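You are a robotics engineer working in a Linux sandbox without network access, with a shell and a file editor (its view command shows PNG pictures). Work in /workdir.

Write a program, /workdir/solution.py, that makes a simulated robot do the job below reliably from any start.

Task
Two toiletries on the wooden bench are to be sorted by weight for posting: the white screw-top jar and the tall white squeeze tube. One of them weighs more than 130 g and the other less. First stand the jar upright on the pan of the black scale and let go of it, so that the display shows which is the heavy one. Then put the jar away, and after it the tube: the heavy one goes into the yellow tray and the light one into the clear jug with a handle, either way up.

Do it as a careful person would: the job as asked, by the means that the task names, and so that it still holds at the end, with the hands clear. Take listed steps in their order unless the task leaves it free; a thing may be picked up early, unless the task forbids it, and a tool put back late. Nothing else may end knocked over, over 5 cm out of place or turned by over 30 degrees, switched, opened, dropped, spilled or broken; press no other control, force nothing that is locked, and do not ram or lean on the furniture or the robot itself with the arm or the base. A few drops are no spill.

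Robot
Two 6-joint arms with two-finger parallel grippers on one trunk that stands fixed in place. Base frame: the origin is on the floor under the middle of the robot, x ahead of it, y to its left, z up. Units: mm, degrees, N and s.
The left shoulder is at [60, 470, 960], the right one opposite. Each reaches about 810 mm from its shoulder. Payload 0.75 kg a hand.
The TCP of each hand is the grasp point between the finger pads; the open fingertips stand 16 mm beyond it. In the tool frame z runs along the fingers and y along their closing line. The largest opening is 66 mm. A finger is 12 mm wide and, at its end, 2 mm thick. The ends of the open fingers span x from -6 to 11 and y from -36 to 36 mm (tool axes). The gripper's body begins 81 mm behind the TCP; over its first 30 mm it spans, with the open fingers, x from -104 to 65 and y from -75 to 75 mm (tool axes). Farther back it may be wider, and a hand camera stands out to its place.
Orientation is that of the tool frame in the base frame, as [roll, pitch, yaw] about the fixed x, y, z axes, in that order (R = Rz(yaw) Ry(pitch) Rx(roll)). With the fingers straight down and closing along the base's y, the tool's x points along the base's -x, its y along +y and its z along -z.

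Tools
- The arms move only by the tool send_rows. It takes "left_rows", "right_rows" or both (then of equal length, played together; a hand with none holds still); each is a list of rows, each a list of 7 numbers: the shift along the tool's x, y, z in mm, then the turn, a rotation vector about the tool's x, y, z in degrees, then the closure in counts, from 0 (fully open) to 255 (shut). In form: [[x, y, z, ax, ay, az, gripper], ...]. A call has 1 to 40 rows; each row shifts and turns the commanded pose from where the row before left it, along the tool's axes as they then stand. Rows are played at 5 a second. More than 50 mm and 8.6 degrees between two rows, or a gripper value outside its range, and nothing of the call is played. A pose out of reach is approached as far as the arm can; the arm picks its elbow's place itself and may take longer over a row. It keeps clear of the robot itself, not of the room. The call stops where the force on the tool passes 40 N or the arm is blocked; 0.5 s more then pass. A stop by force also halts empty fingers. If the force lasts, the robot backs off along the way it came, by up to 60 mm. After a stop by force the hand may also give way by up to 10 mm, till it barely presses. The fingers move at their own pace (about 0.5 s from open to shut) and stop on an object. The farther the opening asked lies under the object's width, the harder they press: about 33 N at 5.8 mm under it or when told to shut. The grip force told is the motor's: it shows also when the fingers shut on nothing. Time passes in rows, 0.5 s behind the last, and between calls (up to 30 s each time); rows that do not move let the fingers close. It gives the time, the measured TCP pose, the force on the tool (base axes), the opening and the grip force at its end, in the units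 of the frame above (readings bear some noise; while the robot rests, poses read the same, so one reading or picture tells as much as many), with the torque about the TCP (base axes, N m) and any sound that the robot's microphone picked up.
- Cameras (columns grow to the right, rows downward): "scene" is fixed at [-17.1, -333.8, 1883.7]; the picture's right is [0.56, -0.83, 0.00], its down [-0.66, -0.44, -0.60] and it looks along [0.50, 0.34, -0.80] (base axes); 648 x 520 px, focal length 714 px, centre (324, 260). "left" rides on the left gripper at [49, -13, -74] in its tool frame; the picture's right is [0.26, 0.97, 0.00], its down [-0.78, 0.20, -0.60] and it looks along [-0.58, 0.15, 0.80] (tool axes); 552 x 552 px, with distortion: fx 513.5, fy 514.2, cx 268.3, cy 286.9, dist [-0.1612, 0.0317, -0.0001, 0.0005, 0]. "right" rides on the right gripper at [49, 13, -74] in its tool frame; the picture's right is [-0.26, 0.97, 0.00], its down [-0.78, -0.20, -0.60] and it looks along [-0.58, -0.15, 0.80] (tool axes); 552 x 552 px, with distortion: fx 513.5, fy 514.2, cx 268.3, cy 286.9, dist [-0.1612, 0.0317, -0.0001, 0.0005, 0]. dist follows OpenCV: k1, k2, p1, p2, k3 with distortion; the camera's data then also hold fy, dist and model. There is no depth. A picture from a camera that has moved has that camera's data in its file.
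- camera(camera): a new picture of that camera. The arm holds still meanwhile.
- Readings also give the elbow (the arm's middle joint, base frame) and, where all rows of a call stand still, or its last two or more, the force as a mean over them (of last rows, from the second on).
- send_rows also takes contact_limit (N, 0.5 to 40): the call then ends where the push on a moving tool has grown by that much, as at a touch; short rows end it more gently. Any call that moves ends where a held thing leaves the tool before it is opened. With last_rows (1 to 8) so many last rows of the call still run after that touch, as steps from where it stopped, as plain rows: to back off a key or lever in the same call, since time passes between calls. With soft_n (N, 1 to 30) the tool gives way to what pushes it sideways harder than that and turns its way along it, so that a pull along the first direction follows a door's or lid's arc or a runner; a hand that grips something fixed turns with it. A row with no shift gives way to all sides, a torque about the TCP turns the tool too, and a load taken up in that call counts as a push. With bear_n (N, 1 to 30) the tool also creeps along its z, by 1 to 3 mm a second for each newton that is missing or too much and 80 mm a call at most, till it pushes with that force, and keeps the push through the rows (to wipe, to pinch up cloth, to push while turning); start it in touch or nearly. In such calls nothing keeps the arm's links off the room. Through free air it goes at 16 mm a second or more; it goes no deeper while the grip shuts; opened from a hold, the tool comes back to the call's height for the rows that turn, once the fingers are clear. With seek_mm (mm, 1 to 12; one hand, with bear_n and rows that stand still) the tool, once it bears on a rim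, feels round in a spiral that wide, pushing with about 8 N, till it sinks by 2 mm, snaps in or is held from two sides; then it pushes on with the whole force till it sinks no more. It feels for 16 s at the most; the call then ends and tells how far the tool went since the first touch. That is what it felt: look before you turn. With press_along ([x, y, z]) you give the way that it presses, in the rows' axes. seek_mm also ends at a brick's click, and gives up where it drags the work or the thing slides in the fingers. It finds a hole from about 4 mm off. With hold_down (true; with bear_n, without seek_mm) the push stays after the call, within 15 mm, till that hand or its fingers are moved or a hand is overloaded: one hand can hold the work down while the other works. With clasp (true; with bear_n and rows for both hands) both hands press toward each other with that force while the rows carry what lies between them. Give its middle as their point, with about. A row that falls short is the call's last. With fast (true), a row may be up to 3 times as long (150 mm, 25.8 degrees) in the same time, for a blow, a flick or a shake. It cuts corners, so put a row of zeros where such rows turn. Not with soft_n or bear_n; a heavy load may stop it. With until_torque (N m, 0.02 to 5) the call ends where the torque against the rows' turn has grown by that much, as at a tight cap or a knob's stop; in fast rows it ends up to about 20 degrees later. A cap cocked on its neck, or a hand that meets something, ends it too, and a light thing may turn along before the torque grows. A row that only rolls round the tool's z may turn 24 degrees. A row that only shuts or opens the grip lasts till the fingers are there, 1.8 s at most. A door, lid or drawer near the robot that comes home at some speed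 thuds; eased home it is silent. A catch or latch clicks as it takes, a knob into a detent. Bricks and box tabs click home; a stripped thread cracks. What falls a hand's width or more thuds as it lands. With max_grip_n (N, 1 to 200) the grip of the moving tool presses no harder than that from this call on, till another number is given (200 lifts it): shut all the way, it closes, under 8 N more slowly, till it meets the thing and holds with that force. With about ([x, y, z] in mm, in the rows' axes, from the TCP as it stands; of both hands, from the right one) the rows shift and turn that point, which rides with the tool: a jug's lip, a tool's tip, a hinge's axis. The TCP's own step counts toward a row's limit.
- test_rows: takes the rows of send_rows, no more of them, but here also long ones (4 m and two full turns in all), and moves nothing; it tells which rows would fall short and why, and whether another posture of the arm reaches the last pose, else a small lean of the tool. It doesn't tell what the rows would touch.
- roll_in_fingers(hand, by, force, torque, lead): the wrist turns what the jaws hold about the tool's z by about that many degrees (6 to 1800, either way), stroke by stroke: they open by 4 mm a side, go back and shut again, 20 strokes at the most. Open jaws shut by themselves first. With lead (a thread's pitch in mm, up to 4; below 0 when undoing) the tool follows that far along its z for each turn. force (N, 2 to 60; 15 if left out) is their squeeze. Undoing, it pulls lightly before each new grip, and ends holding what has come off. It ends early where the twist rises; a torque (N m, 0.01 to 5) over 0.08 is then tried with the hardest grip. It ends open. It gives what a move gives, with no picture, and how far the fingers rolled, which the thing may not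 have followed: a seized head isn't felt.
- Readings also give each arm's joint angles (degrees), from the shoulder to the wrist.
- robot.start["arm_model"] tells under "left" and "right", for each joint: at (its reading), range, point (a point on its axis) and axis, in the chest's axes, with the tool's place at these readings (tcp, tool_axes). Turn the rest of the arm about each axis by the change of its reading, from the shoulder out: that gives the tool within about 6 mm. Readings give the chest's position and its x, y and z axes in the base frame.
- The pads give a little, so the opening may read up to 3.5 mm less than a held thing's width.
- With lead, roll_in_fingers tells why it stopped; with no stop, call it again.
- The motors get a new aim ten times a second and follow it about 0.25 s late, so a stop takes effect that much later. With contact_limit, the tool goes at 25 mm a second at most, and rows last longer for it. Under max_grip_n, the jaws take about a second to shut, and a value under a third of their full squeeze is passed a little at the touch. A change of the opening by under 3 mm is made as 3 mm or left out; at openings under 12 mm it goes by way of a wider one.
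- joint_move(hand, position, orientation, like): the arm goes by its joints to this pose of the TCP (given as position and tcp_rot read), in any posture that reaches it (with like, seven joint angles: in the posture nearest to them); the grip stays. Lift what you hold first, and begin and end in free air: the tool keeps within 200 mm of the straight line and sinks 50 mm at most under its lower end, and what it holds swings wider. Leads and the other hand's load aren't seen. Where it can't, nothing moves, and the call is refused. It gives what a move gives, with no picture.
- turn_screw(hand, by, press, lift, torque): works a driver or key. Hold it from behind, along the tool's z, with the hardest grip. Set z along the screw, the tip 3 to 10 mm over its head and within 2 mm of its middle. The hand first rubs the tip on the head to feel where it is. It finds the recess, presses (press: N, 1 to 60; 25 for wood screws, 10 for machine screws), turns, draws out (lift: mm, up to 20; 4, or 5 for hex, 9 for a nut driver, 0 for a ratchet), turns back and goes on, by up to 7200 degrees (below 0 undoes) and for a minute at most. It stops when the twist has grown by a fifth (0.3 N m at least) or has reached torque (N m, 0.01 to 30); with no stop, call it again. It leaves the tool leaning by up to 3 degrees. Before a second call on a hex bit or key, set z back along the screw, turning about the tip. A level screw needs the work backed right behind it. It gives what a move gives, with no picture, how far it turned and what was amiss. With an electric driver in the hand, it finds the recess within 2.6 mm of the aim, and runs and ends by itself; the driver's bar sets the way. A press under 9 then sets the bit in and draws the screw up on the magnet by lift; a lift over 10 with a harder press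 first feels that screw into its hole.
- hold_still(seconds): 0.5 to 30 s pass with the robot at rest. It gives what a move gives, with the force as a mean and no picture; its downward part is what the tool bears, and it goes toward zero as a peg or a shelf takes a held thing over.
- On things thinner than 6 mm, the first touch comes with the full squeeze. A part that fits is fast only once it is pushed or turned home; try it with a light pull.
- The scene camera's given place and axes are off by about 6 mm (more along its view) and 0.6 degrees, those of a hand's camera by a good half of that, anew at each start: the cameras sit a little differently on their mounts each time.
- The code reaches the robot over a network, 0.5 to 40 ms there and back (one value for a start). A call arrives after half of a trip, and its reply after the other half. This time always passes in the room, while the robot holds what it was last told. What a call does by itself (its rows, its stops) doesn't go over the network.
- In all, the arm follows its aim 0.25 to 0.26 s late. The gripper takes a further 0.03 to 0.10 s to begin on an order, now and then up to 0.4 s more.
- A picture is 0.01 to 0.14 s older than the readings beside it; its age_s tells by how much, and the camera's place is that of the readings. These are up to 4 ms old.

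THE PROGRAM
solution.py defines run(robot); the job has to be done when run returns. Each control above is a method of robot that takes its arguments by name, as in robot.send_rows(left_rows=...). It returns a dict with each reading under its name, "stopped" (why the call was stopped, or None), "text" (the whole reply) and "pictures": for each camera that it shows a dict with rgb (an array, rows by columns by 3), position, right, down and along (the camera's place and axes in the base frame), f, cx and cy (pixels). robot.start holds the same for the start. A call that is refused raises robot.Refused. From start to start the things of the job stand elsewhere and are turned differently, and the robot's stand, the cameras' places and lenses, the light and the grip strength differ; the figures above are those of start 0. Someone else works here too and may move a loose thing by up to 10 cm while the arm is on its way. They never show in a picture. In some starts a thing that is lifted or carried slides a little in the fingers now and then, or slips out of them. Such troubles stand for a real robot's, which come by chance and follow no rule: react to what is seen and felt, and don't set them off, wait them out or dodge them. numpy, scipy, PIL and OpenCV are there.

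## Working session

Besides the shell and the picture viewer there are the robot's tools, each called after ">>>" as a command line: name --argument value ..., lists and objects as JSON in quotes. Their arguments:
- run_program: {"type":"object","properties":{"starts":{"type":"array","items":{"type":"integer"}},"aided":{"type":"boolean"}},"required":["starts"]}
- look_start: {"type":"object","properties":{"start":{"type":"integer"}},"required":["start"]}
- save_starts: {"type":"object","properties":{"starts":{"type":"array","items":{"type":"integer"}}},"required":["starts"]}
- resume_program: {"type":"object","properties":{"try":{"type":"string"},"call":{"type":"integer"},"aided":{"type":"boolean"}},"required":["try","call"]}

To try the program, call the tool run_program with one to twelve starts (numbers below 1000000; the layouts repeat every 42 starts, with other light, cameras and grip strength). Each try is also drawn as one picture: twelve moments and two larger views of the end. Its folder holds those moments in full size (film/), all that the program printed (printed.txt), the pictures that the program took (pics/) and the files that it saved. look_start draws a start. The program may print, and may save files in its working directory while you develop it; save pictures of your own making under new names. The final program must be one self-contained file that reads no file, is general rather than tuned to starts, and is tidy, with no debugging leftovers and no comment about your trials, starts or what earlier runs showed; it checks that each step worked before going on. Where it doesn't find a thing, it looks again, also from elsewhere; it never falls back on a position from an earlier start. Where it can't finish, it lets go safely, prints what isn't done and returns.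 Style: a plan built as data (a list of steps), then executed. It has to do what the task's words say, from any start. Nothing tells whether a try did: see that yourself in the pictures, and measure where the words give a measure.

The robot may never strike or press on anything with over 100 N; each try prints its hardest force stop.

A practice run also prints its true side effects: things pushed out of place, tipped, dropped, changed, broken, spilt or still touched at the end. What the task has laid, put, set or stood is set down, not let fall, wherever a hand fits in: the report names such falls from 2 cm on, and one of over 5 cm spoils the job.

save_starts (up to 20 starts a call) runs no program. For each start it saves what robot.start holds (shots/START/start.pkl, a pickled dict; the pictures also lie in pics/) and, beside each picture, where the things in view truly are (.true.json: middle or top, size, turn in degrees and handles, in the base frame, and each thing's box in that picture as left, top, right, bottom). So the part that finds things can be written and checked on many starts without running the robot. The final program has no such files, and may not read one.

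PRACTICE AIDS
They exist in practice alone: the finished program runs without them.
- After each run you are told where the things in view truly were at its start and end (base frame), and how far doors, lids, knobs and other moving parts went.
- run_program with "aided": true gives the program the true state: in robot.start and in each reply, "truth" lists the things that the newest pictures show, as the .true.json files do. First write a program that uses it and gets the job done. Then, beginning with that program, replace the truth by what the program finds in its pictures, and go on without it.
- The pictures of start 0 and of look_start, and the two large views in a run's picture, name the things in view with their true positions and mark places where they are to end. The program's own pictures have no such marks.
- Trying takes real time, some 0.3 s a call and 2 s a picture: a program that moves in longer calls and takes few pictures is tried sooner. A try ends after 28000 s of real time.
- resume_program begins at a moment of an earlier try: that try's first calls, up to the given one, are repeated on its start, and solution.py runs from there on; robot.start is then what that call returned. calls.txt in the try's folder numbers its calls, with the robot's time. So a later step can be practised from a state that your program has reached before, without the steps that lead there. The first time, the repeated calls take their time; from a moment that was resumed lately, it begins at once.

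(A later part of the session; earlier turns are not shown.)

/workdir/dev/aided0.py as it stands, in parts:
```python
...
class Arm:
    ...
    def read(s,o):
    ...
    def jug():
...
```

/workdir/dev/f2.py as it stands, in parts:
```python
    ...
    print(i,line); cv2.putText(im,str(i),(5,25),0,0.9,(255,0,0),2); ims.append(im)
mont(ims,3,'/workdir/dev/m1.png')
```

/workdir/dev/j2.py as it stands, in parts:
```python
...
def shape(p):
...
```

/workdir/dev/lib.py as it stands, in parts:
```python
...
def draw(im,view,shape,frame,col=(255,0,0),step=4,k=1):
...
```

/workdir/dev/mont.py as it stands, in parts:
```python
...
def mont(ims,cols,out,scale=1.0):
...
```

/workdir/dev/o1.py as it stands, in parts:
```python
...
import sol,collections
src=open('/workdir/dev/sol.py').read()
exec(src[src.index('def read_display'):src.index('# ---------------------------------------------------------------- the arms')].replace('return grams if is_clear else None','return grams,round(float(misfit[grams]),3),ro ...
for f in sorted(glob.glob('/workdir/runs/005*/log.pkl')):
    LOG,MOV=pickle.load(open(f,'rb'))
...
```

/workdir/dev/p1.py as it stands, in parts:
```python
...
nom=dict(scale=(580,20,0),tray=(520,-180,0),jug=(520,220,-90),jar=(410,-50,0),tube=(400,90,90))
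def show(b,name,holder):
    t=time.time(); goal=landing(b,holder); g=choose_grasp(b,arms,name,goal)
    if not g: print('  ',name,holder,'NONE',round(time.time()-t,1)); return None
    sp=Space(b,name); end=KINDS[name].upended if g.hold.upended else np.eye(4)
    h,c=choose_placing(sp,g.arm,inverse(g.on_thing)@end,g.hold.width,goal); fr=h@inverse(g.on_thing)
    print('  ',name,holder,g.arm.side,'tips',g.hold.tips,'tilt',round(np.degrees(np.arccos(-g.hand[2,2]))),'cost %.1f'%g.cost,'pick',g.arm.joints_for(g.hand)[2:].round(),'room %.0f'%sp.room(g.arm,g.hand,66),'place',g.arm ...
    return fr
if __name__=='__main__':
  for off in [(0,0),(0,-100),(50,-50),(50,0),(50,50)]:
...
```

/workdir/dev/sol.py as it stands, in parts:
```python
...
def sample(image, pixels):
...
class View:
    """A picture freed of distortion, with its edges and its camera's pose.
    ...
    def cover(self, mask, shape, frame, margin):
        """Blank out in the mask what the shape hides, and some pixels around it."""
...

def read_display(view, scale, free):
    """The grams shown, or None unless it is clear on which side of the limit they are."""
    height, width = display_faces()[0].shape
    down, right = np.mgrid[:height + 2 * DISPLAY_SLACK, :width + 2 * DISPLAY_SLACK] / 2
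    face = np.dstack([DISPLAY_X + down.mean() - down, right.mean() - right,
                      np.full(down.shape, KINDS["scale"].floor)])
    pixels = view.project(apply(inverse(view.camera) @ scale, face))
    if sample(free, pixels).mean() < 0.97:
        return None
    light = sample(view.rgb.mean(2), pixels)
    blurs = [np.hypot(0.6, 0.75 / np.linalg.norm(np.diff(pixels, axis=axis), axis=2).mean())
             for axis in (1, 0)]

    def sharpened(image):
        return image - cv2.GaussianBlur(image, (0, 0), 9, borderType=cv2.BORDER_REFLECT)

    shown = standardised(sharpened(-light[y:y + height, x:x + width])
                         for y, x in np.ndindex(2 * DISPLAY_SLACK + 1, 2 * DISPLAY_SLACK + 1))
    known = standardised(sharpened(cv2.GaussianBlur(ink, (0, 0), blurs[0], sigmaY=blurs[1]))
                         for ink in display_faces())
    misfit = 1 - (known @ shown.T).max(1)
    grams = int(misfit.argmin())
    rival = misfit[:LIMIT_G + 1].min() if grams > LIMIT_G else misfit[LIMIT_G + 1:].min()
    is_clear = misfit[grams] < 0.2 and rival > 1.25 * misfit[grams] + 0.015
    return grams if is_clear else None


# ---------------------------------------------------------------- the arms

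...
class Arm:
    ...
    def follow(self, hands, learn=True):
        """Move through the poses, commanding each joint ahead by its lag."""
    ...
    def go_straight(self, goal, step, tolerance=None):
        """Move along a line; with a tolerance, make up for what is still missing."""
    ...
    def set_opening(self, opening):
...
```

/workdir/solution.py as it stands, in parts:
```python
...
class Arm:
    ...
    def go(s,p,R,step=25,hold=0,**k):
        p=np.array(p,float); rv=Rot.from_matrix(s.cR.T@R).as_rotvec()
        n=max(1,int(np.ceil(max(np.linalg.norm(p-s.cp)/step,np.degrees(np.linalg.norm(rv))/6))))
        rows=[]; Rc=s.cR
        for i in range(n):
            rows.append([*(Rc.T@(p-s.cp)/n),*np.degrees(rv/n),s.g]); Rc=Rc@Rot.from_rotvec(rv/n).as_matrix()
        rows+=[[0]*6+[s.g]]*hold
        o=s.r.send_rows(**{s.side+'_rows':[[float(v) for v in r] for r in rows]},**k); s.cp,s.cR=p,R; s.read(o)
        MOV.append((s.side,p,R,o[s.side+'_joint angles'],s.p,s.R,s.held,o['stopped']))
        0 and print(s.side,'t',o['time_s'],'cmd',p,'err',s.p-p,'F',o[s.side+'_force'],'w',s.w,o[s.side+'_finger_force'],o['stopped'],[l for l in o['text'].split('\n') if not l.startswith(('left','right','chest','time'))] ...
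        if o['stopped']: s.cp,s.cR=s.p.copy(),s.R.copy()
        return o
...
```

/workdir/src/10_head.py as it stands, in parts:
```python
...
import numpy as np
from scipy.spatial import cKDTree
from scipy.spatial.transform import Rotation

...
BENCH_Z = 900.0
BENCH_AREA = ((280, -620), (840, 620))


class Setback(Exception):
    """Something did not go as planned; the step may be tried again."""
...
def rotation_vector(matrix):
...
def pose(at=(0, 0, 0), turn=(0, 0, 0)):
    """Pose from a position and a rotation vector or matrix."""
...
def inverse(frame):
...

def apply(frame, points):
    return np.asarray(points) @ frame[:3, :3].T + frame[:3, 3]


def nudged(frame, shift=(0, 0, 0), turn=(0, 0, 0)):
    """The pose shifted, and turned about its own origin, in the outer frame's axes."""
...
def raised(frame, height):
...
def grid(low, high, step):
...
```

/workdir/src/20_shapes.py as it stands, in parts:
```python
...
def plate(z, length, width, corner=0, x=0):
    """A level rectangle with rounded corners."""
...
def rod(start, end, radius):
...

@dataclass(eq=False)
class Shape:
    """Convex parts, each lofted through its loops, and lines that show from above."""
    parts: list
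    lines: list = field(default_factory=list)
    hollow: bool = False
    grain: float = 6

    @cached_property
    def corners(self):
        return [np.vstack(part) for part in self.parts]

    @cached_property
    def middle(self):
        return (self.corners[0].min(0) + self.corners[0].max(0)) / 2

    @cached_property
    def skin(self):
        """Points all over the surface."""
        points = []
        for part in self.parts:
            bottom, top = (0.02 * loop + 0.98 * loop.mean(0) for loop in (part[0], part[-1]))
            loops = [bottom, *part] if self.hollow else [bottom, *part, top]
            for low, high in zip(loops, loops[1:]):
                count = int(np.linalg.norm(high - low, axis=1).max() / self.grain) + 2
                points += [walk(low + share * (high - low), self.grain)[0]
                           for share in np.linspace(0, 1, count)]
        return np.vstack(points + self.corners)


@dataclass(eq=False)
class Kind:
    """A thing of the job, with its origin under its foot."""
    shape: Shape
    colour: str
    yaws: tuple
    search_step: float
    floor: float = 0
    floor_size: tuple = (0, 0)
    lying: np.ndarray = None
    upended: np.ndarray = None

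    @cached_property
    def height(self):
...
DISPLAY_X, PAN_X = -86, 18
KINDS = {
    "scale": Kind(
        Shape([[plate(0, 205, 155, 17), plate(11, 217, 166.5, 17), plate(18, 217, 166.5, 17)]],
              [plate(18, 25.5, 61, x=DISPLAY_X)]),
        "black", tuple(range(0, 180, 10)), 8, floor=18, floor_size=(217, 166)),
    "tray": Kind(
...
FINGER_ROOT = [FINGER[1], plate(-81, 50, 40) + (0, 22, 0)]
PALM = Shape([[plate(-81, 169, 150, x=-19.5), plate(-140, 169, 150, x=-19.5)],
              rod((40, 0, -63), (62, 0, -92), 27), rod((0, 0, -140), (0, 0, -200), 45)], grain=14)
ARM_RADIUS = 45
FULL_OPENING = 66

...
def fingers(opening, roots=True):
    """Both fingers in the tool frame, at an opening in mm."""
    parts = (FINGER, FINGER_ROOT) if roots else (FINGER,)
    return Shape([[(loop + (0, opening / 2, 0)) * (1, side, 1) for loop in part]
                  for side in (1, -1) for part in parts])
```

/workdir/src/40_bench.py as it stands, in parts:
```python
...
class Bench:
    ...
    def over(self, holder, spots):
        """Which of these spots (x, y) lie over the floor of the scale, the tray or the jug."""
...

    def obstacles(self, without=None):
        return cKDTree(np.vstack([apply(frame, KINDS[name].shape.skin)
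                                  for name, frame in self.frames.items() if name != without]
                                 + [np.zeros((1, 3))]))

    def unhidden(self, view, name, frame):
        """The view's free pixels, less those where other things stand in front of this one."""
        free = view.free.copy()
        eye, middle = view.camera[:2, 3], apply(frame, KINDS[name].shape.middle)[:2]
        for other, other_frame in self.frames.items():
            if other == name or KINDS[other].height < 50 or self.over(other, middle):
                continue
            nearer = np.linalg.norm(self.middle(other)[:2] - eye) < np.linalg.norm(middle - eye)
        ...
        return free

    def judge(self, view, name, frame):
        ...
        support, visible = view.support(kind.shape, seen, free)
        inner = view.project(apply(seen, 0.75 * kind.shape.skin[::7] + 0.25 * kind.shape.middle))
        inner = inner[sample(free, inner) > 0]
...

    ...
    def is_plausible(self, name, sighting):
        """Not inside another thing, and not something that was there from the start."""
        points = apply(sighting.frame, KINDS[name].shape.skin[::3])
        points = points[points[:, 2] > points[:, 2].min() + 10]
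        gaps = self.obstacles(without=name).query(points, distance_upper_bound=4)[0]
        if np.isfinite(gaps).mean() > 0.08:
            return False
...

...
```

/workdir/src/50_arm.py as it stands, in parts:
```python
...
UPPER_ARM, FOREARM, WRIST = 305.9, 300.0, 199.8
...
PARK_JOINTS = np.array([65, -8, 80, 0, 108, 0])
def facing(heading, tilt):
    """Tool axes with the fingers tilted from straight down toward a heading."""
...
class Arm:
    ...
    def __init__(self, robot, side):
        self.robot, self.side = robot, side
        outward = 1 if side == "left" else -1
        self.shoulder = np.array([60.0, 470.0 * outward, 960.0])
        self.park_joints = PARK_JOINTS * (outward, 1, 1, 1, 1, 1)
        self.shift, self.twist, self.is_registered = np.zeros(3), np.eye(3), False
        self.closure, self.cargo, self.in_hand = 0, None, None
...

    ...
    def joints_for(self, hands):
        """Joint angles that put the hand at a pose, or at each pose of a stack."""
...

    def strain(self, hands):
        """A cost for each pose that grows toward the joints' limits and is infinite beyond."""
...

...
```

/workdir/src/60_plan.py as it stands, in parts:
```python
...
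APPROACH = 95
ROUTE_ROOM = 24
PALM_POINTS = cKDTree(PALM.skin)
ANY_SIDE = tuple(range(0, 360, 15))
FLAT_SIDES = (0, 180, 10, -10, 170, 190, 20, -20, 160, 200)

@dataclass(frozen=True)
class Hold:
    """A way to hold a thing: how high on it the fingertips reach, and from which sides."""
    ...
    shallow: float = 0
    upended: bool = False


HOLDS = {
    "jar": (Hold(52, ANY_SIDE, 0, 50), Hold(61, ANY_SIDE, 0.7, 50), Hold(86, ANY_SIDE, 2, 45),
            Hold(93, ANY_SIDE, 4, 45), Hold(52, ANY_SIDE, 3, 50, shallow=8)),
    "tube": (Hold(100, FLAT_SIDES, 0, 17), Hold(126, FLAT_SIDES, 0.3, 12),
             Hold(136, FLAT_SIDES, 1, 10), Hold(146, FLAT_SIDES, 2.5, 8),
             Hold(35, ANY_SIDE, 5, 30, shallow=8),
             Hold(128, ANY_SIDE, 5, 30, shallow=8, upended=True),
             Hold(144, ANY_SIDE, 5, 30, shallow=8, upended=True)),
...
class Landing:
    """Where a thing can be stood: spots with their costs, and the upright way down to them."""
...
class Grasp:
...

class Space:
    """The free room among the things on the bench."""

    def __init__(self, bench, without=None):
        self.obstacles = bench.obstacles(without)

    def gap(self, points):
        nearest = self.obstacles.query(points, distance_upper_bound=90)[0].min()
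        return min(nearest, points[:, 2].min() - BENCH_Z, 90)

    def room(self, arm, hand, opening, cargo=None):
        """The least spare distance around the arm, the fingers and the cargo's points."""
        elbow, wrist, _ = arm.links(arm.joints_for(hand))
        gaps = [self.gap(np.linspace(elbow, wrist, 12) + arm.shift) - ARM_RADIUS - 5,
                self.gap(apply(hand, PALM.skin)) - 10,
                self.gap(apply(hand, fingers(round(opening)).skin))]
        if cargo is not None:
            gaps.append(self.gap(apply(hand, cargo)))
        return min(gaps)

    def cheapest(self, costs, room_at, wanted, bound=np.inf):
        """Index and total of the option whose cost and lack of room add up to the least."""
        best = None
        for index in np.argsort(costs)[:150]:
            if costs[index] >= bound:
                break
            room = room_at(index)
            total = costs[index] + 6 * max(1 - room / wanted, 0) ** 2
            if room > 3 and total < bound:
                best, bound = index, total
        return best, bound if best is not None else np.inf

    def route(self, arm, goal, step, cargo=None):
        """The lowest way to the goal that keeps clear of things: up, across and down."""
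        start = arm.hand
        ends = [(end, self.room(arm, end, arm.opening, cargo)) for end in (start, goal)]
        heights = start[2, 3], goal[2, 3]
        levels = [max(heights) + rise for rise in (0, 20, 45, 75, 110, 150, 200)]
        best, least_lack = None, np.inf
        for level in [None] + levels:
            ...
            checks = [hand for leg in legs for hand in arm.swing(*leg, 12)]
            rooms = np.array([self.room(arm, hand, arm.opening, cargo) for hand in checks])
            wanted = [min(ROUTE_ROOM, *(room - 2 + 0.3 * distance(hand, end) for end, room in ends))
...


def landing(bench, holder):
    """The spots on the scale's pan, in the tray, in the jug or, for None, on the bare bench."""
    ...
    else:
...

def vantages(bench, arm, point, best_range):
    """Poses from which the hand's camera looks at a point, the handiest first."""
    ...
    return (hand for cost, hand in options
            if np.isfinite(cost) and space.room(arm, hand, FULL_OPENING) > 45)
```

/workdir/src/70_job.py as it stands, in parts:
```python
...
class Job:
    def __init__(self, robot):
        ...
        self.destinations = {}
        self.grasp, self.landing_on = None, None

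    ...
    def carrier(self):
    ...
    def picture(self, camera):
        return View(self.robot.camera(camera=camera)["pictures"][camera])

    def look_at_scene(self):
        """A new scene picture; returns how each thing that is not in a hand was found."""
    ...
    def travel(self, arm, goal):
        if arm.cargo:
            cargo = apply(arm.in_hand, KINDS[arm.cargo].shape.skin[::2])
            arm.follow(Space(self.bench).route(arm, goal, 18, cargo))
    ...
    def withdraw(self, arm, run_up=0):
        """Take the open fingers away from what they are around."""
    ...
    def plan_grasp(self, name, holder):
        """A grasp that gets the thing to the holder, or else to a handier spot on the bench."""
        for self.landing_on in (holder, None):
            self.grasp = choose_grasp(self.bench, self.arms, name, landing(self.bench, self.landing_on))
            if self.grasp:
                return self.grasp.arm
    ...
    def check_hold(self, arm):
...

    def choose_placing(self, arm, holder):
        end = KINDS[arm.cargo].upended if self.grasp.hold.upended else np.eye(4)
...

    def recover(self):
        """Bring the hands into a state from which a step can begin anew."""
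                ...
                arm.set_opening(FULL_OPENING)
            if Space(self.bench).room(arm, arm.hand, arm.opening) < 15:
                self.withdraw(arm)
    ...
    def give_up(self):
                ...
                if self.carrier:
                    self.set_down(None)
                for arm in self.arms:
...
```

```bash
cd /workdir; python3 - <<'E'
p='src/10_head.py'; s=open(p).read()
s=s.replace("from scipy.spatial import cKDTree\n","from scipy.ndimage import distance_transform_edt\n")
s=s.replace("BENCH_AREA = ((280, -620), (840, 620))\n","BENCH_AREA = ((280, -620), (840, 620))\nSHOULDERS = {\"left\": np.array([60.0, 470, 960]), \"right\": np.array([60.0, -470, 960])}\n")
s=s.replace('''def apply(frame, points):
    return np.asarray(points) @ frame[:3, :3].T + frame[:3, 3]
''','''def apply(frame, points):
    """Points moved by a pose, or by each pose of a stack."""
    offset = frame[..., :3, 3] if frame.ndim == 2 else frame[..., None, :3, 3]
    return np.asarray(points) @ np.swapaxes(frame[..., :3, :3], -1, -2) + offset
''')
open(p,'w').write(s)
p='src/20_shapes.py'; s=open(p).read()
s=s.replace("    grain: float = 6\n","    grain: float = 4\n")
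s=s.replace('''        return np.vstack(points + self.corners)
''','''        return np.vstack(points + self.corners)

    @cached_property
    def distances(self):
        """Distances to the surface on a 3 mm grid, and the grid's corner."""
        corner = self.skin.min(0) - 75
        is_air = np.ones(np.ceil((self.skin.max(0) + 75 - corner) / 3).astype(int), bool)
        is_air[tuple(np.round((self.skin - corner) / 3).astype(int).T)] = False
        return np.minimum(distance_transform_edt(is_air, 3), 70).astype(np.float32), corner

    def gaps(self, points):
        """Distance of each point from the surface, 70 mm at the most."""
        distances, corner = self.distances
        cells = ((points - (corner - 1.5)) / 3).astype(np.int32)
        return distances.take(np.ravel_multi_index(np.moveaxis(cells, -1, 0), distances.shape, "clip"))
''')
s=s.replace('''PALM = Shape([[plate(-81, 169, 150, x=-19.5), plate(-140, 169, 150, x=-19.5)],
              rod((40, 0, -63), (62, 0, -92), 27), rod((0, 0, -140), (0, 0, -200), 45)], grain=14)
ARM_RADIUS = 45
''','''CAMERA_FACE = np.array([(60, 36, -52), (60, -36, -52), (26, -36, -78), (26, 36, -78)], float)
ARM_RADIUS = 45
PALM = Shape([[plate(-81, 169, 150, x=-19.5), plate(-125, 169, 150, x=-19.5)],
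              [CAMERA_FACE, CAMERA_FACE + (14, 0, -20)],
              rod((0, 0, -125), (0, 0, -200), ARM_RADIUS)], grain=18)
''')
s=s.replace("for side in (1, -1) for part in parts])","for side in (1, -1) for part in parts], grain=9)")
open(p,'w').write(s)
p='src/40_bench.py'; s=open(p).read()
old=s[s.index("    def obstacles(self"):s.index("    def unhidden")]
s=s.replace(old,'''    def gaps(self, points, without=None):
        """Distance of each point from the nearest thing."""
        gaps = np.full(points.shape[:-1], 70.0)
        for name, frame in self.frames.items():
            if name != without:
                gaps = np.minimum(gaps, KINDS[name].shape.gaps(apply(inverse(frame), points)))
        return gaps

''')
s=s.replace('''        gaps = self.obstacles(without=name).query(points, distance_upper_bound=4)[0]
        if np.isfinite(gaps).mean() > 0.08:''','''        if np.mean(self.gaps(points, without=name) < 3) > 0.06:''').replace("skin[::3])","skin[::7])").replace("kind.shape.skin[::7] + 0.25","kind.shape.skin[::17] + 0.25")
open(p,'w').write(s)
p='src/50_arm.py'; s=open(p).read()
s=s.replace('''        outward = 1 if side == "left" else -1
        self.shoulder = np.array([60.0, 470.0 * outward, 960.0])
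        self.park_joints = PARK_JOINTS * (outward, 1, 1, 1, 1, 1)
''','''        self.shoulder = SHOULDERS[side]
        self.park_joints = PARK_JOINTS * (np.sign(self.shoulder[1]), 1, 1, 1, 1, 1)
''')
s=s.replace('''    def strain(self, hands):''','''    def forearms(self, hands):
        """Points along the forearm for each pose of a stack."""
        waist, shoulder = np.radians(self.joints_for(hands)[:, :2]).T
        upward = np.c_[np.sin(shoulder) * np.cos(waist), np.sin(shoulder) * np.sin(waist),
                       np.cos(shoulder)]
        elbows = self.shoulder + self.shift + UPPER_ARM * upward
        return np.linspace(elbows, hands[:, :3, 3] - WRIST * hands[:, :3, 2], 12, axis=1)

    def strain(self, hands):''')
open(p,'w').write(s)
p='src/60_plan.py'; s=open(p).read()
s=s.replace("PALM_POINTS = cKDTree(PALM.skin)\n","")
old=s[s.index("class Space:"):s.index("    def route(self")]
s=s.replace(old,'''class Space:
    """The free room among the things on the bench."""

    def __init__(self, bench, without=None):
        self.bench, self.without = bench, without

    def gap(self, points):
        return np.minimum(self.bench.gaps(points, self.without), points[..., 2] - BENCH_Z).min(-1)

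    def room(self, arm, hands, opening, cargo=None):
        """For each pose, the least spare distance around the arm, the fingers and the cargo."""
        hands = np.reshape(hands, (-1, 4, 4))
        gaps = [self.gap(arm.forearms(hands)) - ARM_RADIUS + 10,
                self.gap(apply(hands, PALM.skin)) - 6,
                self.gap(apply(hands, fingers(round(opening)).skin))]
        if cargo is not None:
            gaps.append(self.gap(apply(hands, cargo)))
        return np.min(gaps, axis=0)

    def cheapest(self, arm, hands, costs, opening, backs, bound):
        """Index and total of the pose whose cost and lack of room add up to the least.

        The room is also taken with the hand drawn back along its fingers by each of `backs`.
        """
        best, order = None, np.argsort(costs)
        for first in range(0, len(order), 12):
            batch = order[first:first + 12]
            batch = batch[costs[batch] < bound]
            if not len(batch):
                break
            room = np.min([self.room(arm, hands[batch] @ pose((0, 0, -back)), opening)
                           for back in backs], axis=0)
            totals = costs[batch] + 10 * np.maximum(1 - room / ROUTE_ROOM, 0) ** 2
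            totals[room < 2] = np.inf
            if totals.min() < bound:
                best, bound = batch[totals.argmin()], totals.min()
        return best, np.inf if best is None else bound

''')
s=s.replace("ends = [(end, self.room(arm, end, arm.opening, cargo)) for end in (start, goal)]","ends = list(zip((start, goal), self.room(arm, (start, goal), arm.opening, cargo)))")
s=s.replace("rooms = np.array([self.room(arm, hand, arm.opening, cargo) for hand in checks])","rooms = self.room(arm, checks, arm.opening, cargo)")
old=s[s.index("def landing("):s.index("def vantages")]
s=s.replace(old,'''def reaches(spots):
    """Level distance of each spot from each shoulder."""
    return np.array([np.linalg.norm((spots - at)[..., :2], axis=-1) for at in SHOULDERS.values()])


def landing(bench, holder):
    """The spots on the scale's pan, in the tray or in the jug."""
    kind = KINDS[holder]
    if holder == "scale":
        offsets = np.array(list(product(range(-36, 37, 18), range(-36, 37, 18), (0,))))
    elif holder == "tray":
        offsets = np.array(list(product(range(-40, 41, 20), (-12, 0, 12), (0,))))
    else:
        # The fingers may not fit into the jug's mouth all the way down.
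        offsets = np.outer((0, 5, 9, 13, 17, 22), (0, 0, 1))
    centre = (PAN_X if holder == "scale" else 0, 0, kind.floor)
    spots = apply(bench.frames[holder], offsets + centre)
    costs = ((offsets / (np.array([*kind.floor_size, 22]) / 5.5)) ** 2).sum(1)
    if holder == "scale":
        # Either hand may have to fetch the thing from there.
        costs += ((np.maximum(reaches(spots) - 710, 0) / 25) ** 2).sum(0)
    return Landing(spots, costs - costs.min(), kind.height - kind.floor + 22)


def stopover(bench, holder):
    """Bare spots among the things, from which the hand nearest the holder can go on."""
    places = np.array([frame[:2, 3] for frame in bench.first_frames.values()])
    spots = grid(places.min(0) + (0, -60), places.max(0) + (0, 60), 25)
    spots = np.c_[spots, np.full(len(spots), BENCH_Z)]
    covered = np.any([bench.over(name, spots[:, :2]) for name in bench.frames], axis=0)
    gaps = np.min([bench.gaps(spots + (0, 0, z)) for z in (20, 60, 100)], axis=0)
    side = reaches(bench.middle(holder)).argmin()
    costs = ((reaches(spots)[side] - 500) / 90) ** 2 + ((70 - gaps) / 10) ** 2
    is_bare = ~covered & (gaps > 45)
    return Landing(spots[is_bare], costs[is_bare], 25)


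def choose_placing(space, arm, in_hand, opening, goal, bound=60):
    """The hand's pose that stands a held thing on one of the spots, and the cost of it."""
    spins = np.array([pose(turn=(0, 0, spin)) for spin in range(0, 360, 10)]) @ inverse(in_hand)
    hands = np.tile(spins, (len(goal.spots), 1, 1))
    hands[:, :3, 3] += np.repeat(goal.spots, len(spins), axis=0)
    if not len(hands):
        return None, np.inf
    costs = np.repeat(goal.costs, len(spins))
    costs += (arm.strain(hands) + arm.strain(pose((0, 0, goal.run_in)) @ hands)) / 2
    index, cost = space.cheapest(arm, hands, costs, opening + 6, (0, 45), bound)
    return None if index is None else hands[index], cost


def grasps(arm, name, frame):
    """For each hold and tilt, the costs and poses of taking the thing from each side."""
    for hold, tilt in product(HOLDS[name], range(15, 90, 5)):
        at = (0, 0, hold.tips + 16 * np.cos(np.radians(tilt)))
        on_thing = np.array([hold.end @ pose(at, facing(side, tilt)) for side in hold.sides])
        on_thing = on_thing @ pose((0, 0, -hold.shallow))
        hands = frame @ on_thing
        costs = arm.strain(hands) + arm.strain(hands @ pose((0, 0, -APPROACH))) / 2
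        costs += hold.cost + ((tilt - 40) / 30) ** 2 + (hands[:, 2, 1] / 0.15) ** 2
        if hold.sides is FLAT_SIDES:
            costs += (np.sin(np.radians(hold.sides)) / 0.3) ** 2
        if np.isfinite(costs).any() and KINDS[name].shape.gaps(apply(on_thing[0], PALM.skin)).min() > 14:
            yield costs, hold, hands, on_thing


def choose_grasp(bench, arms, name, goal):
    """The cheapest grasp from which the same hand can also stand the thing at the goal."""
    space = Space(bench, without=name)
    options = [(arm, *option) for arm in arms for option in grasps(arm, name, bench.frames[name])]
    best, bound = None, 45
    for arm, costs, hold, hands, on_thing in sorted(options, key=lambda option: option[1].min()):
        index, cost = space.cheapest(arm, hands, costs, FULL_OPENING, (0, APPROACH / 2, APPROACH), bound)
        if index is not None:
            in_hand = inverse(on_thing[index]) @ hold.end
            cost += choose_placing(space, arm, in_hand, hold.width, goal, bound - cost)[1]
            if cost < bound:
                best, bound = Grasp(arm, hold, hands[index], on_thing[index], cost), cost
    return best


''')
s=s.replace('''@dataclass(frozen=True)
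class Hold:''','''@dataclass(eq=False)
class Hold:''').replace("    upended: bool = False\n","    end: np.ndarray = field(default_factory=pose)\n").replace("upended=True",'end=KINDS["tube"].upended')
s=s.replace("space.room(arm, hand, FULL_OPENING) > 45","space.room(arm, hand, FULL_OPENING)[0] > 34")
open(p,'w').write(s)
p='dev/p1.py'; s=open(p).read()
s=s.replace("def show(b,name,holder):","def show(b,name,holder,relay=False):").replace("goal=landing(b,holder);","goal=(stopover if relay else landing)(b,holder);")
s=s.replace("if not g: print('  ',name,holder,'NONE',round(time.time()-t,1)); return None","if not g:\n        print('  ',name,holder,'NONE',round(time.time()-t,1))\n        if relay: return None\n        keep=b.frames[name]; fr=show(b,name,holder,True)\n        if fr is not None: b.frames[name]=fr; fr=show(b,name,holder); b.frames[name]=keep\n        return fr")
s=s.replace("end=KINDS[name].upended if g.hold.upended else np.eye(4)","end=g.hold.end").replace("g.hand,66)","g.hand,66)[0]").replace("g.hold.width+8)","g.hold.width+6)[0]")
open(p,'w').write(s)
E
cd dev; timeout 500 python3 p1.py
```

```text
(0, 0)
   jar scale right tips 52 tilt 45 cost 2.0 pick [ 89. -14.  20.  19.] room 25 place [39.  2. 42. -3.] hover e 35 room 35 [-18. -18.  18.] 0.6
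   jar tray right tips 52 tilt 45 cost 1.0 pick [39.  2. 42. -3.] room 35 place [ 89. -19.  21.  25.] hover e 83 room 19 [0. 0. 4.] 0.2
   jar jug left tips 93 tilt 50 cost 23.0 pick [ 37. -24.  45.  32.] room 18 place [ 93. -32.  24.  40.] hover e 70 room 3 [ 0.  0. 14.] 0.7
   tube jug left tips 126 tilt 35 cost 1.2 pick [ 70. -30.  64.  61.] room 35 place [76. -1. 48.  3.] hover e 43 room 30 [0. 0. 5.] 0.2
   tube tray right tips 100 tilt 45 cost 0.8 pick [ 45.  25.  49. -37.] room 35 place [85. -4. 28.  6.] hover e 76 room 35 [0. 0. 4.] 0.1
(0, -100)
   jar scale right tips 52 tilt 40 cost 0.0 pick [102.   6.  23.  -8.] room 28 place [51. -5. 43.  7.] hover e 47 room 35 [-18.  18.  18.] 0.1
   jar tray right tips 52 tilt 40 cost 0.0 pick [51. -5. 43.  7.] room 35 place [97.  5. 25. -7.] hover e 90 room 25 [0. 0. 4.] 0.1
   jar jug NONE 0.6
   jar jug right tips 52 tilt 55 cost 1.7 pick [ 68. -16.  17.  18.] room 35 place [ 43. -45.  39.  58.] hover e 40 room 21 [-120.   15.    0.] 0.3
   jar jug left tips 86 tilt 35 cost 12.5 pick [93.  6. 37. -9.] room 35 place [65. -3. 47.  5.] hover e 31 room 3 [ 0.  0. 10.] 1.5
   tube jug left tips 126 tilt 45 cost 1.4 pick [ 64. -31.  47.  47.] room 27 place [72. -4. 36.  6.] hover e 40 room 26 [ 0. -0.  5.] 0.2
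   tube tray right tips 100 tilt 35 cost 0.7 pick [ 58.  27.  61. -53.] room 35 place [86. -3. 41.  5.] hover e 77 room 35 [0. 0. 4.] 0.2
(50, -50)
   jar scale right tips 52 tilt 50 cost 2.8 pick [ 93. -48.  18.  58.] room 24 place [38.  2. 36. -3.] hover e 34 room 35 [-18.  -0.  18.] 0.4
   jar tray right tips 52 tilt 50 cost 1.8 pick [38.  2. 36. -3.] room 35 place [ 79. -51.  32.  68.] hover e 73 room 22 [20.  0.  4.] 0.3
   jar jug NONE 0.4
   jar jug right tips 52 tilt 50 cost 4.0 pick [38.  2. 36. -3.] room 35 place [ 84. -29.  17.  35.] hover e 82 room 33 [-120. -210.    0.] 0.2
   jar jug left tips 93 tilt 50 cost 20.8 pick [ 36.  46.  67. -70.] room 15 place [ 76.  13.  25. -17.] hover e 51 room 3 [ 0.  0. 14.] 1.5
   tube jug left tips 126 tilt 45 cost 2.3 pick [ 63. -36.  52.  56.] room 27 place [68.  1. 37. -1.] hover e 34 room 25 [0. 0. 5.] 0.3
   tube tray right tips 100 tilt 45 cost 1.0 pick [ 47.  31.  51. -47.] room 35 place [ 79.   9.  30. -12.] hover e 71 room 35 [0. 0. 4.] 0.2
(50, 0)
   jar scale right tips 52 tilt 60 cost 3.9 pick [ 58. -64.  71. 101.] room 26 place [ 41. -17.  22.  19.] hover e 39 room 18 [-18. -18.  18.] 0.6
   jar tray right tips 86 tilt 60 cost 4.5 pick [ 37. -14.  28.  16.] room 35 place [ 86. -71.  19.  81.] hover e 80 room 24 [0. 0. 4.] 0.5
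   jar jug NONE 0.4
   jar jug right tips 52 tilt 55 cost 4.5 pick [ 34. -11.  32.  14.] room 24 place [ 76. -55.  21.  66.] hover e 74 room 30 [-120. -210.    0.] 0.2
   jar jug left tips 93 tilt 40 cost 17.6 pick [ 37.  37.  76. -70.] room 17 place [ 70.  24.  45. -39.] hover e 39 room 3 [ 0.  0. 10.] 1.4
   tube jug left tips 126 tilt 45 cost 1.7 pick [ 72. -40.  53.  64.] room 27 place [75. -6. 35.  9.] hover e 44 room 25 [0. 0. 5.] 0.2
   tube tray right tips 100 tilt 55 cost 1.7 pick [ 44.  41.  42. -52.] room 35 place [83.  2. 15. -2.] hover e 75 room 35 [0. 0. 4.] 0.2
(50, 50)
   jar scale right tips 86 tilt 70 cost 7.6 pick [ 60. -77.  61. 102.] room 35 place [ 38. -14.  13.  14.] hover e 35 room 21 [-18. -36.  18.] 1.3
   jar tray right tips 86 tilt 65 cost 7.3 pick [32. -8. 22.  8.] room 30 place [ 74. -80.  29.  93.] hover e 68 room 24 [20.  0.  4.] 0.6
   jar jug left tips 93 tilt 50 cost 27.2 pick [32.  5. 43. -6.] room 25 place [ 88. -11.  21.  13.] hover e 64 room 3 [ 0.  0. 14.] 0.5
   tube jug left tips 126 tilt 40 cost 1.6 pick [ 70. -38.  67.  73.] room 30 place [75.  2. 42. -3.] hover e 43 room 27 [0. 0. 5.] 0.2
   tube tray right tips 100 tilt 60 cost 3.9 pick [ 36.  29.  31. -34.] room 35 place [ 78. -57.  20.  65.] hover e 71 room 35 [0. 0. 4.] 0.3
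```

```bash
cd /workdir; python3 - <<'E'
p='src/70_job.py'; s=open(p).read()
s=s.replace("self.grasp, self.landing_on = None, None","self.grasp = None")
s=s.replace('''        for self.landing_on in (holder, None):
            self.grasp = choose_grasp(self.bench, self.arms, name, landing(self.bench, self.landing_on))
''','''        for spots in (landing, stopover):
            self.grasp = choose_grasp(self.bench, self.arms, name, spots(self.bench, holder))
''')
old=s[s.index("    def choose_placing(self"):s.index("    def recover(self")]
s=s.replace(old,'''    def plan_placing(self, arm, holder, choices):
        """The hand's pose for setting its cargo down, and the upright way down to it."""
        in_hand = arm.in_hand @ self.grasp.hold.end
        for spots in choices:
            goal = spots(self.bench, holder)
            hand, _ = choose_placing(Space(self.bench), arm, in_hand, self.grasp.hold.width, goal)
            if hand is not None:
                return hand, goal.run_in
        raise Setback(f"there is no place in reach for the {arm.cargo}")

    def lower(self, arm, goal):
        """Lower the cargo in small steps until something bears it or the fingers fit no deeper."""
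        foot = (goal @ arm.in_hand @ self.grasp.hold.end)[:3, 3]
        reaches_floor = foot[2] - self.bench.ground(arm.cargo, foot[None, :2])[0] < 1
        arm.go_straight(raised(goal, 16), 9, tolerance=5)
        self.check_hold(arm)
        if "moved" in self.look_at_scene().values():
            raise Setback("something on the bench was moved")
        for height in np.arange(arm.hand[2, 3] - goal[2, 3] - 4, -28 if reaches_floor else -8, -4):
            arm.follow([raised(goal, height)], learn=False)
            if arm.hand[2, 3] - goal[2, 3] - height > 7:
                return
        if reaches_floor:
            raise Setback(f"nothing bears the {arm.cargo}")

    def release(self, arm):
        name, frame = arm.cargo, arm.hand @ arm.in_hand
        openings = np.minimum(arm.opening + np.array([26, 18, 10]), FULL_OPENING)
        roomy = [o for o in openings if Space(self.bench).room(arm, arm.hand, o)[0] > 4]
        arm.set_opening(max(roomy, default=openings[-1]))
        arm.cargo = None
        if frame[2, 2] > 0:
            ground = self.bench.ground(name, frame[None, :2, 3])[0]
            frame = pose((*frame[:2, 3], ground), rotation_vector(frame) * (0, 0, 1))
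        self.bench.frames[name] = frame
        self.withdraw(arm, 0 if roomy else 30)

    def set_down(self, holder, choices=(landing, stopover)):
        arm = self.carrier
        for _ in range(4):
            goal, run_in = self.plan_placing(arm, holder, choices)
            self.travel(arm, raised(goal, run_in))
            self.check_hold(arm)
            if "moved" not in self.look_at_scene().values():
                arm.go_straight(raised(goal, run_in), 9, tolerance=5)
                self.lower(arm, goal)
                self.release(arm)
                return
        raise Setback("things on the bench keep moving")

''')
s=s.replace("self.set_down(None)",'self.set_down(self.destinations.get(self.carrier.cargo, "scale"), (stopover,))')
s=s.replace("room(arm, arm.hand, arm.opening) < 15","room(arm, arm.hand, arm.opening)[0] < 15")
s=s.replace("skin[::2])","skin[::5])")
open(p,'w').write(s)
E
cat > dev/wrap.py <<'E'


# ======== development wrapper
import pickle as _pk, time as _time, traceback as _tb, copy as _cp, builtins as _bi
_LOG = []
_OUT = []
def print(*a):
    _OUT.append(f"[{len(_LOG)}] " + " ".join(map(str, a))); _bi.print(_OUT[-1][:170])
class _Proxy:
    def __init__(s, r):
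        s.r = r; s.start = r.start; s.Refused = r.Refused; s.job = None
    def _state(s):
        j = s.job
        if j is None: return None
        return dict(frames=_cp.deepcopy(j.bench.frames), arms={a.side: dict(hand=a.hand, reading=a.reading, shift=a.shift.copy(), twist=a.twist.copy(), mount=a.mount, given=a.given_mount, cargo=a.cargo, in_hand=a.in_hand, opening=a.opening, command=a.command, forward=a.forward.copy(), lag=a.learned_lag.copy()) for a in j.arms})
    def _call(s, name, k):
        st = s._state(); where = [f.name for f in _tb.extract_stack()[:-2]]; where = where[where.index("attempt") + 1:] if "attempt" in where else where[-3:]
        o = getattr(s.r, name)(**k)
        lite = dict(o); lite["pictures"] = {c: {a: b for a, b in p.items() if a != "rgb"} for c, p in o.get("pictures", {}).items()}
        _LOG.append(dict(name=name, args=k, reply=lite, state=st, where=where, cpu=_time.process_time()))
        return o
    def send_rows(s, **k): return s._call("send_rows", k)
    def camera(s, **k): return s._call("camera", k)
_run = run
_init = Job.__init__
def _job_init(self, robot):
    _init(self, robot); robot.job = self
Job.__init__ = _job_init
#EXTRA
def run(robot):
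    p = _Proxy(robot)
    try: _run(p)
    except Exception: print("CRASH", _tb.format_exc()[-400:]); _bi.print(_tb.format_exc()[-600:])
    _pk.dump(dict(start=robot.start, log=_LOG, out=_OUT, end=p._state()), open("log.pkl", "wb"))
E
cat > dev/build.sh <<'E'
#!/bin/bash
cd /workdir
if [ "$1" = final ]; then cat src/*.py > solution.py
else cat src/*.py dev/wrap.py > solution.py
 if [ -n "$1" ]; then python3 - "$1" <<'P'
import sys
s=open('/workdir/solution.py').read(); open('/workdir/solution.py','w').write(s.replace('#EXTRA',open(sys.argv[1]).read()))
P
 fi
fi
python3 -c "import ast;ast.parse(open('/workdir/solution.py').read())" && wc -l solution.py
E
chmod +x dev/build.sh; dev/build.sh
```

```text
1511 solution.py
```

>>> run_program --starts '[1]' --aided true

```text
start 1: the program ran to its end; ended at 683 s after 249 calls; force stops 0; side effects: none; picture: runs/007_start1/film.png
truly, at the start (base frame, mm): vitamin jar middle [410.0, -50.0, 951.0], turned 90.0 degrees; dosing scale pan top [598.0, 20.0, 918.0], turned -90.0 degrees; pocket finds tray inside top [520.0, -180.0, 904.0], turned -180.0 degrees; hand cream tube middle [400.0, 90.0, 990.0], turned 90.0 degrees; measuring jug middle [520.0, 198.0, 963.0], turned 90.0 degrees; door key middle [340.0, 460.0, 901.0], turned 130.0 degrees; coin middle [340.0, 520.0, 901.0], turned 90.0 degrees; coat button middle [340.0, 590.0, 902.0], turned 90.0 degrees; sorting bench right drawer middle [499.0, 437.0, 781.0], slid to 0.0 (shut 0.0, open 336.0); pocket finds tray middle [520.0, -180.0, 920.0], turned -180.0 degrees; ultraviolet steriliser start button middle [662.0, 390.0, 918.0], slid to -0.0 (shut 0.0, open 3.0); toothbrush middle [564.0, 732.0, 906.0], turned -158.0 degrees
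truly, at the end (base frame, mm): vitamin jar middle [552.0, 11.0, 969.0], turned 93.0 degrees; dosing scale pan top [598.0, 20.0, 918.0], turned -90.0 degrees; pocket finds tray inside top [520.0, -180.0, 904.0], turned -180.0 degrees; hand cream tube middle [400.0, 90.0, 990.0], turned 90.0 degrees; measuring jug middle [589.0, 165.0, 963.0], turned 93.0 degrees; door key middle [340.0, 460.0, 901.0], turned 130.0 degrees
truly, parts that move: sorting bench right drawer slides from 0 (shut) to 336 (open) mm: 0 at the start, 0 to 0 on the way, 0 at the end; ultraviolet steriliser start button slides from 0 (shut) to 3 (open) mm: -0 at the start, -0 to -0 on the way, -0 at the end; dosing scale tare button slides from 0 (shut) to 2 (open) mm: -0 at the start, -0 to -0 on the way, -0 at the end; sorting bench far right drawer slides from 0 (shut) to 336 (open) mm: 0 at the start, 0 to 0 on the way, 0 at the end; travel soap case lid turns from 0 (shut) to 120 (open) degrees: -0 at the start, -0 to -0 on the way, -0 at the end; hand vacuum power button slides from 0 (shut) to 2 (open) mm: -0 at the start, -0 to -0 on the way, -0 at the end; ultraviolet steriliser lid turns from 0 (shut) to 100 (open) degrees: -0 at the start, -0 to -0 on the way, -0 at the end; mending chest elastic drawer slides from 0 (shut) to 125 (open) mm: 0 at the start, 0 to 0 on the way, 0 at the end
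[62] Setback at 'read the jar's weight': the display cannot be read
[89] Setback at 'read the jar's weight': the display cannot be read
[116] Setback at 'read the jar's weight': the display cannot be read
[143] Setback at 'read the jar's weight': the display cannot be read
[169] Setback at 'read the jar's weight': the display cannot be read
[195] Setback at 'read the jar's weight': the display cannot be read
[222] Setback at 'read the jar's weight': the display cannot be read
[249] Setback at 'read the jar's weight': the display cannot be read
[249] Not done: read the jar's weight; put the jar away; put the tube away; see that both are where they belong
```

```bash
cd /workdir; wc -l src/*; cat > dev/rl.py <<'E'
from lib import *
import sol
def load(run):
    d=glob.glob(f'/workdir/runs/{run}')[0]; R=pickle.load(open(d+'/log.pkl','rb')); R['dir']=d
    return R
def pic(R,i):
    L=R['log'][i]; c=L['args']['camera']; p=dict(L['reply']['pictures'][c]); p['rgb']=cv2.imread(f"{R['dir']}/pics/{i+1:03d}_{c}.png")[...,::-1].copy(); return c,p
def after(R,i): return R['log'][i+1]['state'] if i+1<len(R['log']) else R['end']
def view(R,i):
    c,p=pic(R,i); v=View(p); st=after(R,i)
    if c!='scene':
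        a=st['arms'][c]; v.camera=pose(a['shift'])@v.camera@inverse(a['given'])@pose(turn=a['twist'])@a['mount']
        v.cover(v.free,fingers(round(a['opening'])),v.camera@inverse(a['mount']),8)
    return c,v,st
def overlay(R,i):
    c,v,st=view(R,i); im=v.rgb.astype(np.uint8).copy()
    for n,f in st['frames'].items(): draw(im,v,KINDS[n].shape,f,(255,0,0),step=2 if c!='scene' else 4)
    for s,a in st['arms'].items():
        if c in('scene',s):
            draw(im,v,fingers(round(a['opening']),False),a['hand'],(0,255,0),step=1.5 if c!='scene' else 3)
            if a['cargo']: draw(im,v,KINDS[a['cargo']].shape,a['hand']@a['in_hand'],(0,0,255),step=1.5 if c!='scene' else 4)
    if c!='scene': im=im[::-1,::-1].copy()
    cv2.putText(im,f"{i+1} {'/'.join(R['log'][i]['where'][1:-2][-2:])}",(5,22),0,0.7,(255,255,0),2); return im
def brief(R,a=0,b=999):
    last={}
    for i,L in enumerate(R['log']):
        o=L['reply']; st=after(R,i); ch=''
        for x in o.get('truth',[]):
            if x['name'] in('vitamin jar','hand cream tube','measuring jug','pocket finds tray inside','dosing scale pan'):
                c=np.array(x.get('centre',x.get('top'))); k=x['name']
                if k in last and np.abs(c-last[k][0]).max()>1.5: ch+=f" {k.split()[-1]}->{c.astype(int)} t{x.get('tilt')}"
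                last[k]=(c,)
        if not a<=i+1<=b: continue
        w='/'.join(L['where'][1:-1][-4:])
        if L['name']=='camera':
            c=L['args']['camera']; e=''
            if c!='scene': A=st['arms'][c]; e=f"shift {A['shift'].round(1)} tw {rotation_vector(A['twist']).round(1)}"
            print(i+1,c,e,ch)
        else:
            s=[k for k in L['args'] if k.endswith('_rows')][0][:-5]; A=st['arms'][s]; F=np.linalg.norm(o[s+'_force'])
            print(i+1,s[0],w.replace('/follow/send',''),len(L['args'][s+'_rows']),'t%.0f'%o['time_s'],A['hand'][:3,3].round().astype(int),'F%.0f w%.1f'%(F,o[s+'_opening']),o['stopped'] or '')
if __name__=='__main__':
    R=load(sys.argv[1])
    if sys.argv[2]=='b': brief(R,*map(int,sys.argv[3:]))
    else: mont([overlay(R,int(i)-1) for i in sys.argv[3:]],int(sys.argv[2]),'/workdir/dev/m1.png',0.75)
E
cd dev; python3 rl.py 007_start1 b 1 48
```

```text
   90 src/10_head.py
  131 src/20_shapes.py
  195 src/30_view.py
  202 src/40_bench.py
  101 src/45_display.py
  171 src/50_arm.py
  209 src/60_plan.py
  378 src/70_job.py
 1477 total
1 l park/travel/follow 10 t3 [ 160  694 1153] F4 w66.0 
2 r park/travel/follow 10 t5 [ 165 -690 1152] F9 w66.0 
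3 scene  
4 scene  
5 r pick/travel/follow 21 t15 [ 265 -144 1100] F15 w66.0 
6 scene  
7 right shift [-11.4  -0.3  -3.9] tw [-3.2  3.6  1.9] 
8 r pick/travel/follow 9 t19 [ 349  -88 1035] F6 w66.0 
9 scene  
10 right shift [ 0.2 -3.7 -9.9] tw [0.3 3.7 4.5] 
11 r pick/go_straight/follow 4 t21 [371 -65 996] F14 w66.0 
12 right shift [-1.4 -3.1 -8.4] tw [0.7 3.9 5. ] 
13 r pick/go_straight/follow 6 t23 [395 -40 963] F13 w66.0 
14 right shift [ 0.6 -6.8 -7.7] tw [1.4 3.7 4.8] 
15 r pick/go_straight/follow 1 t24 [399 -42 962] F15 w66.0 
16 r pick/go_straight/follow 1 t25 [395 -39 962] F13 w66.0 
17 right shift [ 1.6 -7.3 -6.7] tw [1.5 3.8 4.9] 
18 r pick/set_opening 2 t26 [396 -39 963] F7 w47.8 
19 r pick/go_straight/follow 4 t28 [ 395  -37 1001] F12 w47.8 
20 r set_down/travel/follow 12 t31 [ 544   15 1003] F29 w47.8 
21 scene  
22 r set_down/go_straight/follow 1 t32 [ 547   15 1007] F30 w47.8 
23 r set_down/lower/go_straight/follow 2 t32 [546  13 999] F35 w47.8 
24 scene  
25 r set_down/lower/follow 1 t33 [545  12 996] F33 w47.8 
26 r set_down/lower/follow 1 t34 [544  12 993] F6 w47.8 
27 r set_down/lower/follow 1 t35 [545  12 989] F6 w47.8 
28 r set_down/lower/follow 1 t35 [545  12 986] F5 w47.8 
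29 r set_down/lower/follow 1 t36 [545  12 982] F13 w47.8 
30 r set_down/lower/follow 1 t37 [546  13 981] F13 w47.8 
31 r set_down/lower/follow 1 t38 [546  14 981] F23 w47.8 
32 r set_down/release/set_opening 2 t39 [544  12 976] F5 w65.9 
33 r release/withdraw/go_straight/follow 9 t41 [ 495  -34 1058] F21 w65.9 
34 r survey/park/travel/follow 31 t48 [ 166 -700 1147] F15 w65.9 
35 scene  
36 scene  
37 r read_scale/travel/follow 30 t55 [ 376  -47 1032] F21 w65.9 
38 scene  
39 right shift [-11.9  -0.7  -2.1] tw [-3.3  3.5  2.3] 
40 r read_scale/park/travel/follow 29 t62 [ 153 -688 1155] F14 w65.9 
41 l read_scale/travel/follow 21 t67 [ 387  169 1070] F18 w66.0 
42 scene  
43 left shift [-13.5   7.5   0.7] tw [-0.9  1.4 -2. ] 
44 l read_scale/park/travel/follow 21 t74 [ 151  695 1155] F13 w66.0 
45 r read_scale/travel/follow 28 t81 [ 349  -65 1068] F21 w65.9 
46 scene  
47 right shift [-12.   -0.4  -4. ] tw [-3.   3.6  2. ] 
48 r read_scale/park/travel/follow 27 t87 [ 145 -694 1153] F14 w65.9 
```

```bash
cd /workdir/dev; python3 rl.py 007_start1 4 7 10 12 14 17 24 39 43; python3 - <<'E'
from rl import *
R=load('007_start1')
print([ (x['name'],x.get('centre')) for x in R['log'][20]['reply'].get('truth',[])][:3], R['log'][20]['reply'].keys())
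src=open('/workdir/dev/sol.py').read()
exec(src[src.index('def read_display'):src.index('# ---------------------------------------------------------------- the arms')].replace('return grams if is_clear else None','return grams,round(float(misfit[grams]),3),round(float(rival),3),bool(is_clear)').replace('return None','return sample(free,pixels).mean()'))
for i in (39,43,47,51,55,59):
    c,v,st=view(R,i-1); print(i,c,read_display(v,st['frames']['scale'],v.free))
E
```

```text
[('vitamin jar', [550.0, 11.0, 991.0]), ('dosing scale pan', None), ('pocket finds tray inside', None)] dict_keys(['stopped', 'text', 'taken', 'truth', 'pictures'])[ WARN:0@0.372] global loadsave.cpp:275 findDecoder imread_('/workdir/runs/007_start1/pics/007_right.png'): can't open/read file: check file path/integrity
Traceback (most recent call last):
  File "/workdir/dev/rl.py", line 45, in <module>
    else: mont([overlay(R,int(i)-1) for i in sys.argv[3:]],int(sys.argv[2]),'/workdir/dev/m1.png',0.75)
                ~~~~~~~^^^^^^^^^^^^
  File "/workdir/dev/rl.py", line 16, in overlay
    c,v,st=view(R,i); im=v.rgb.astype(np.uint8).copy()
           ~~~~^^^^^
  File "/workdir/dev/rl.py", line 10, in view
    c,p=pic(R,i); v=View(p); st=after(R,i)
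        ~~~^^^^^
  File "/workdir/dev/rl.py", line 7, in pic
    L=R['log'][i]; c=L['args']['camera']; p=dict(L['reply']['pictures'][c]); p['rgb']=cv2.imread(f"{R['dir']}/pics/{i+1:03d}_{c}.png")[...,::-1].copy(); return c,p
                                                                                      ~~~~~~~~~~~~~~~~~~~~~~~~~~~~~~~~~~~~~~~~~~~~~~~~^^^^^^^^^^
TypeError: 'NoneType' object is not subscriptable
[ WARN:0@0.290] global loadsave.cpp:275 findDecoder imread_('/workdir/runs/007_start1/pics/039_right.png'): can't open/read file: check file path/integrity
Traceback (most recent call last):
  File "<stdin>", line 7, in <module>
  File "/workdir/dev/rl.py", line 10, in view
    c,p=pic(R,i); v=View(p); st=after(R,i)
        ~~~^^^^^
  File "/workdir/dev/rl.py", line 7, in pic
    L=R['log'][i]; c=L['args']['camera']; p=dict(L['reply']['pictures'][c]); p['rgb']=cv2.imread(f"{R['dir']}/pics/{i+1:03d}_{c}.png")[...,::-1].copy(); return c,p
                                                                                      ~~~~~~~~~~~~~~~~~~~~~~~~~~~~~~~~~~~~~~~~~~~~~~~~^^^^^^^^^^
TypeError: 'NoneType' object is not subscriptable
```

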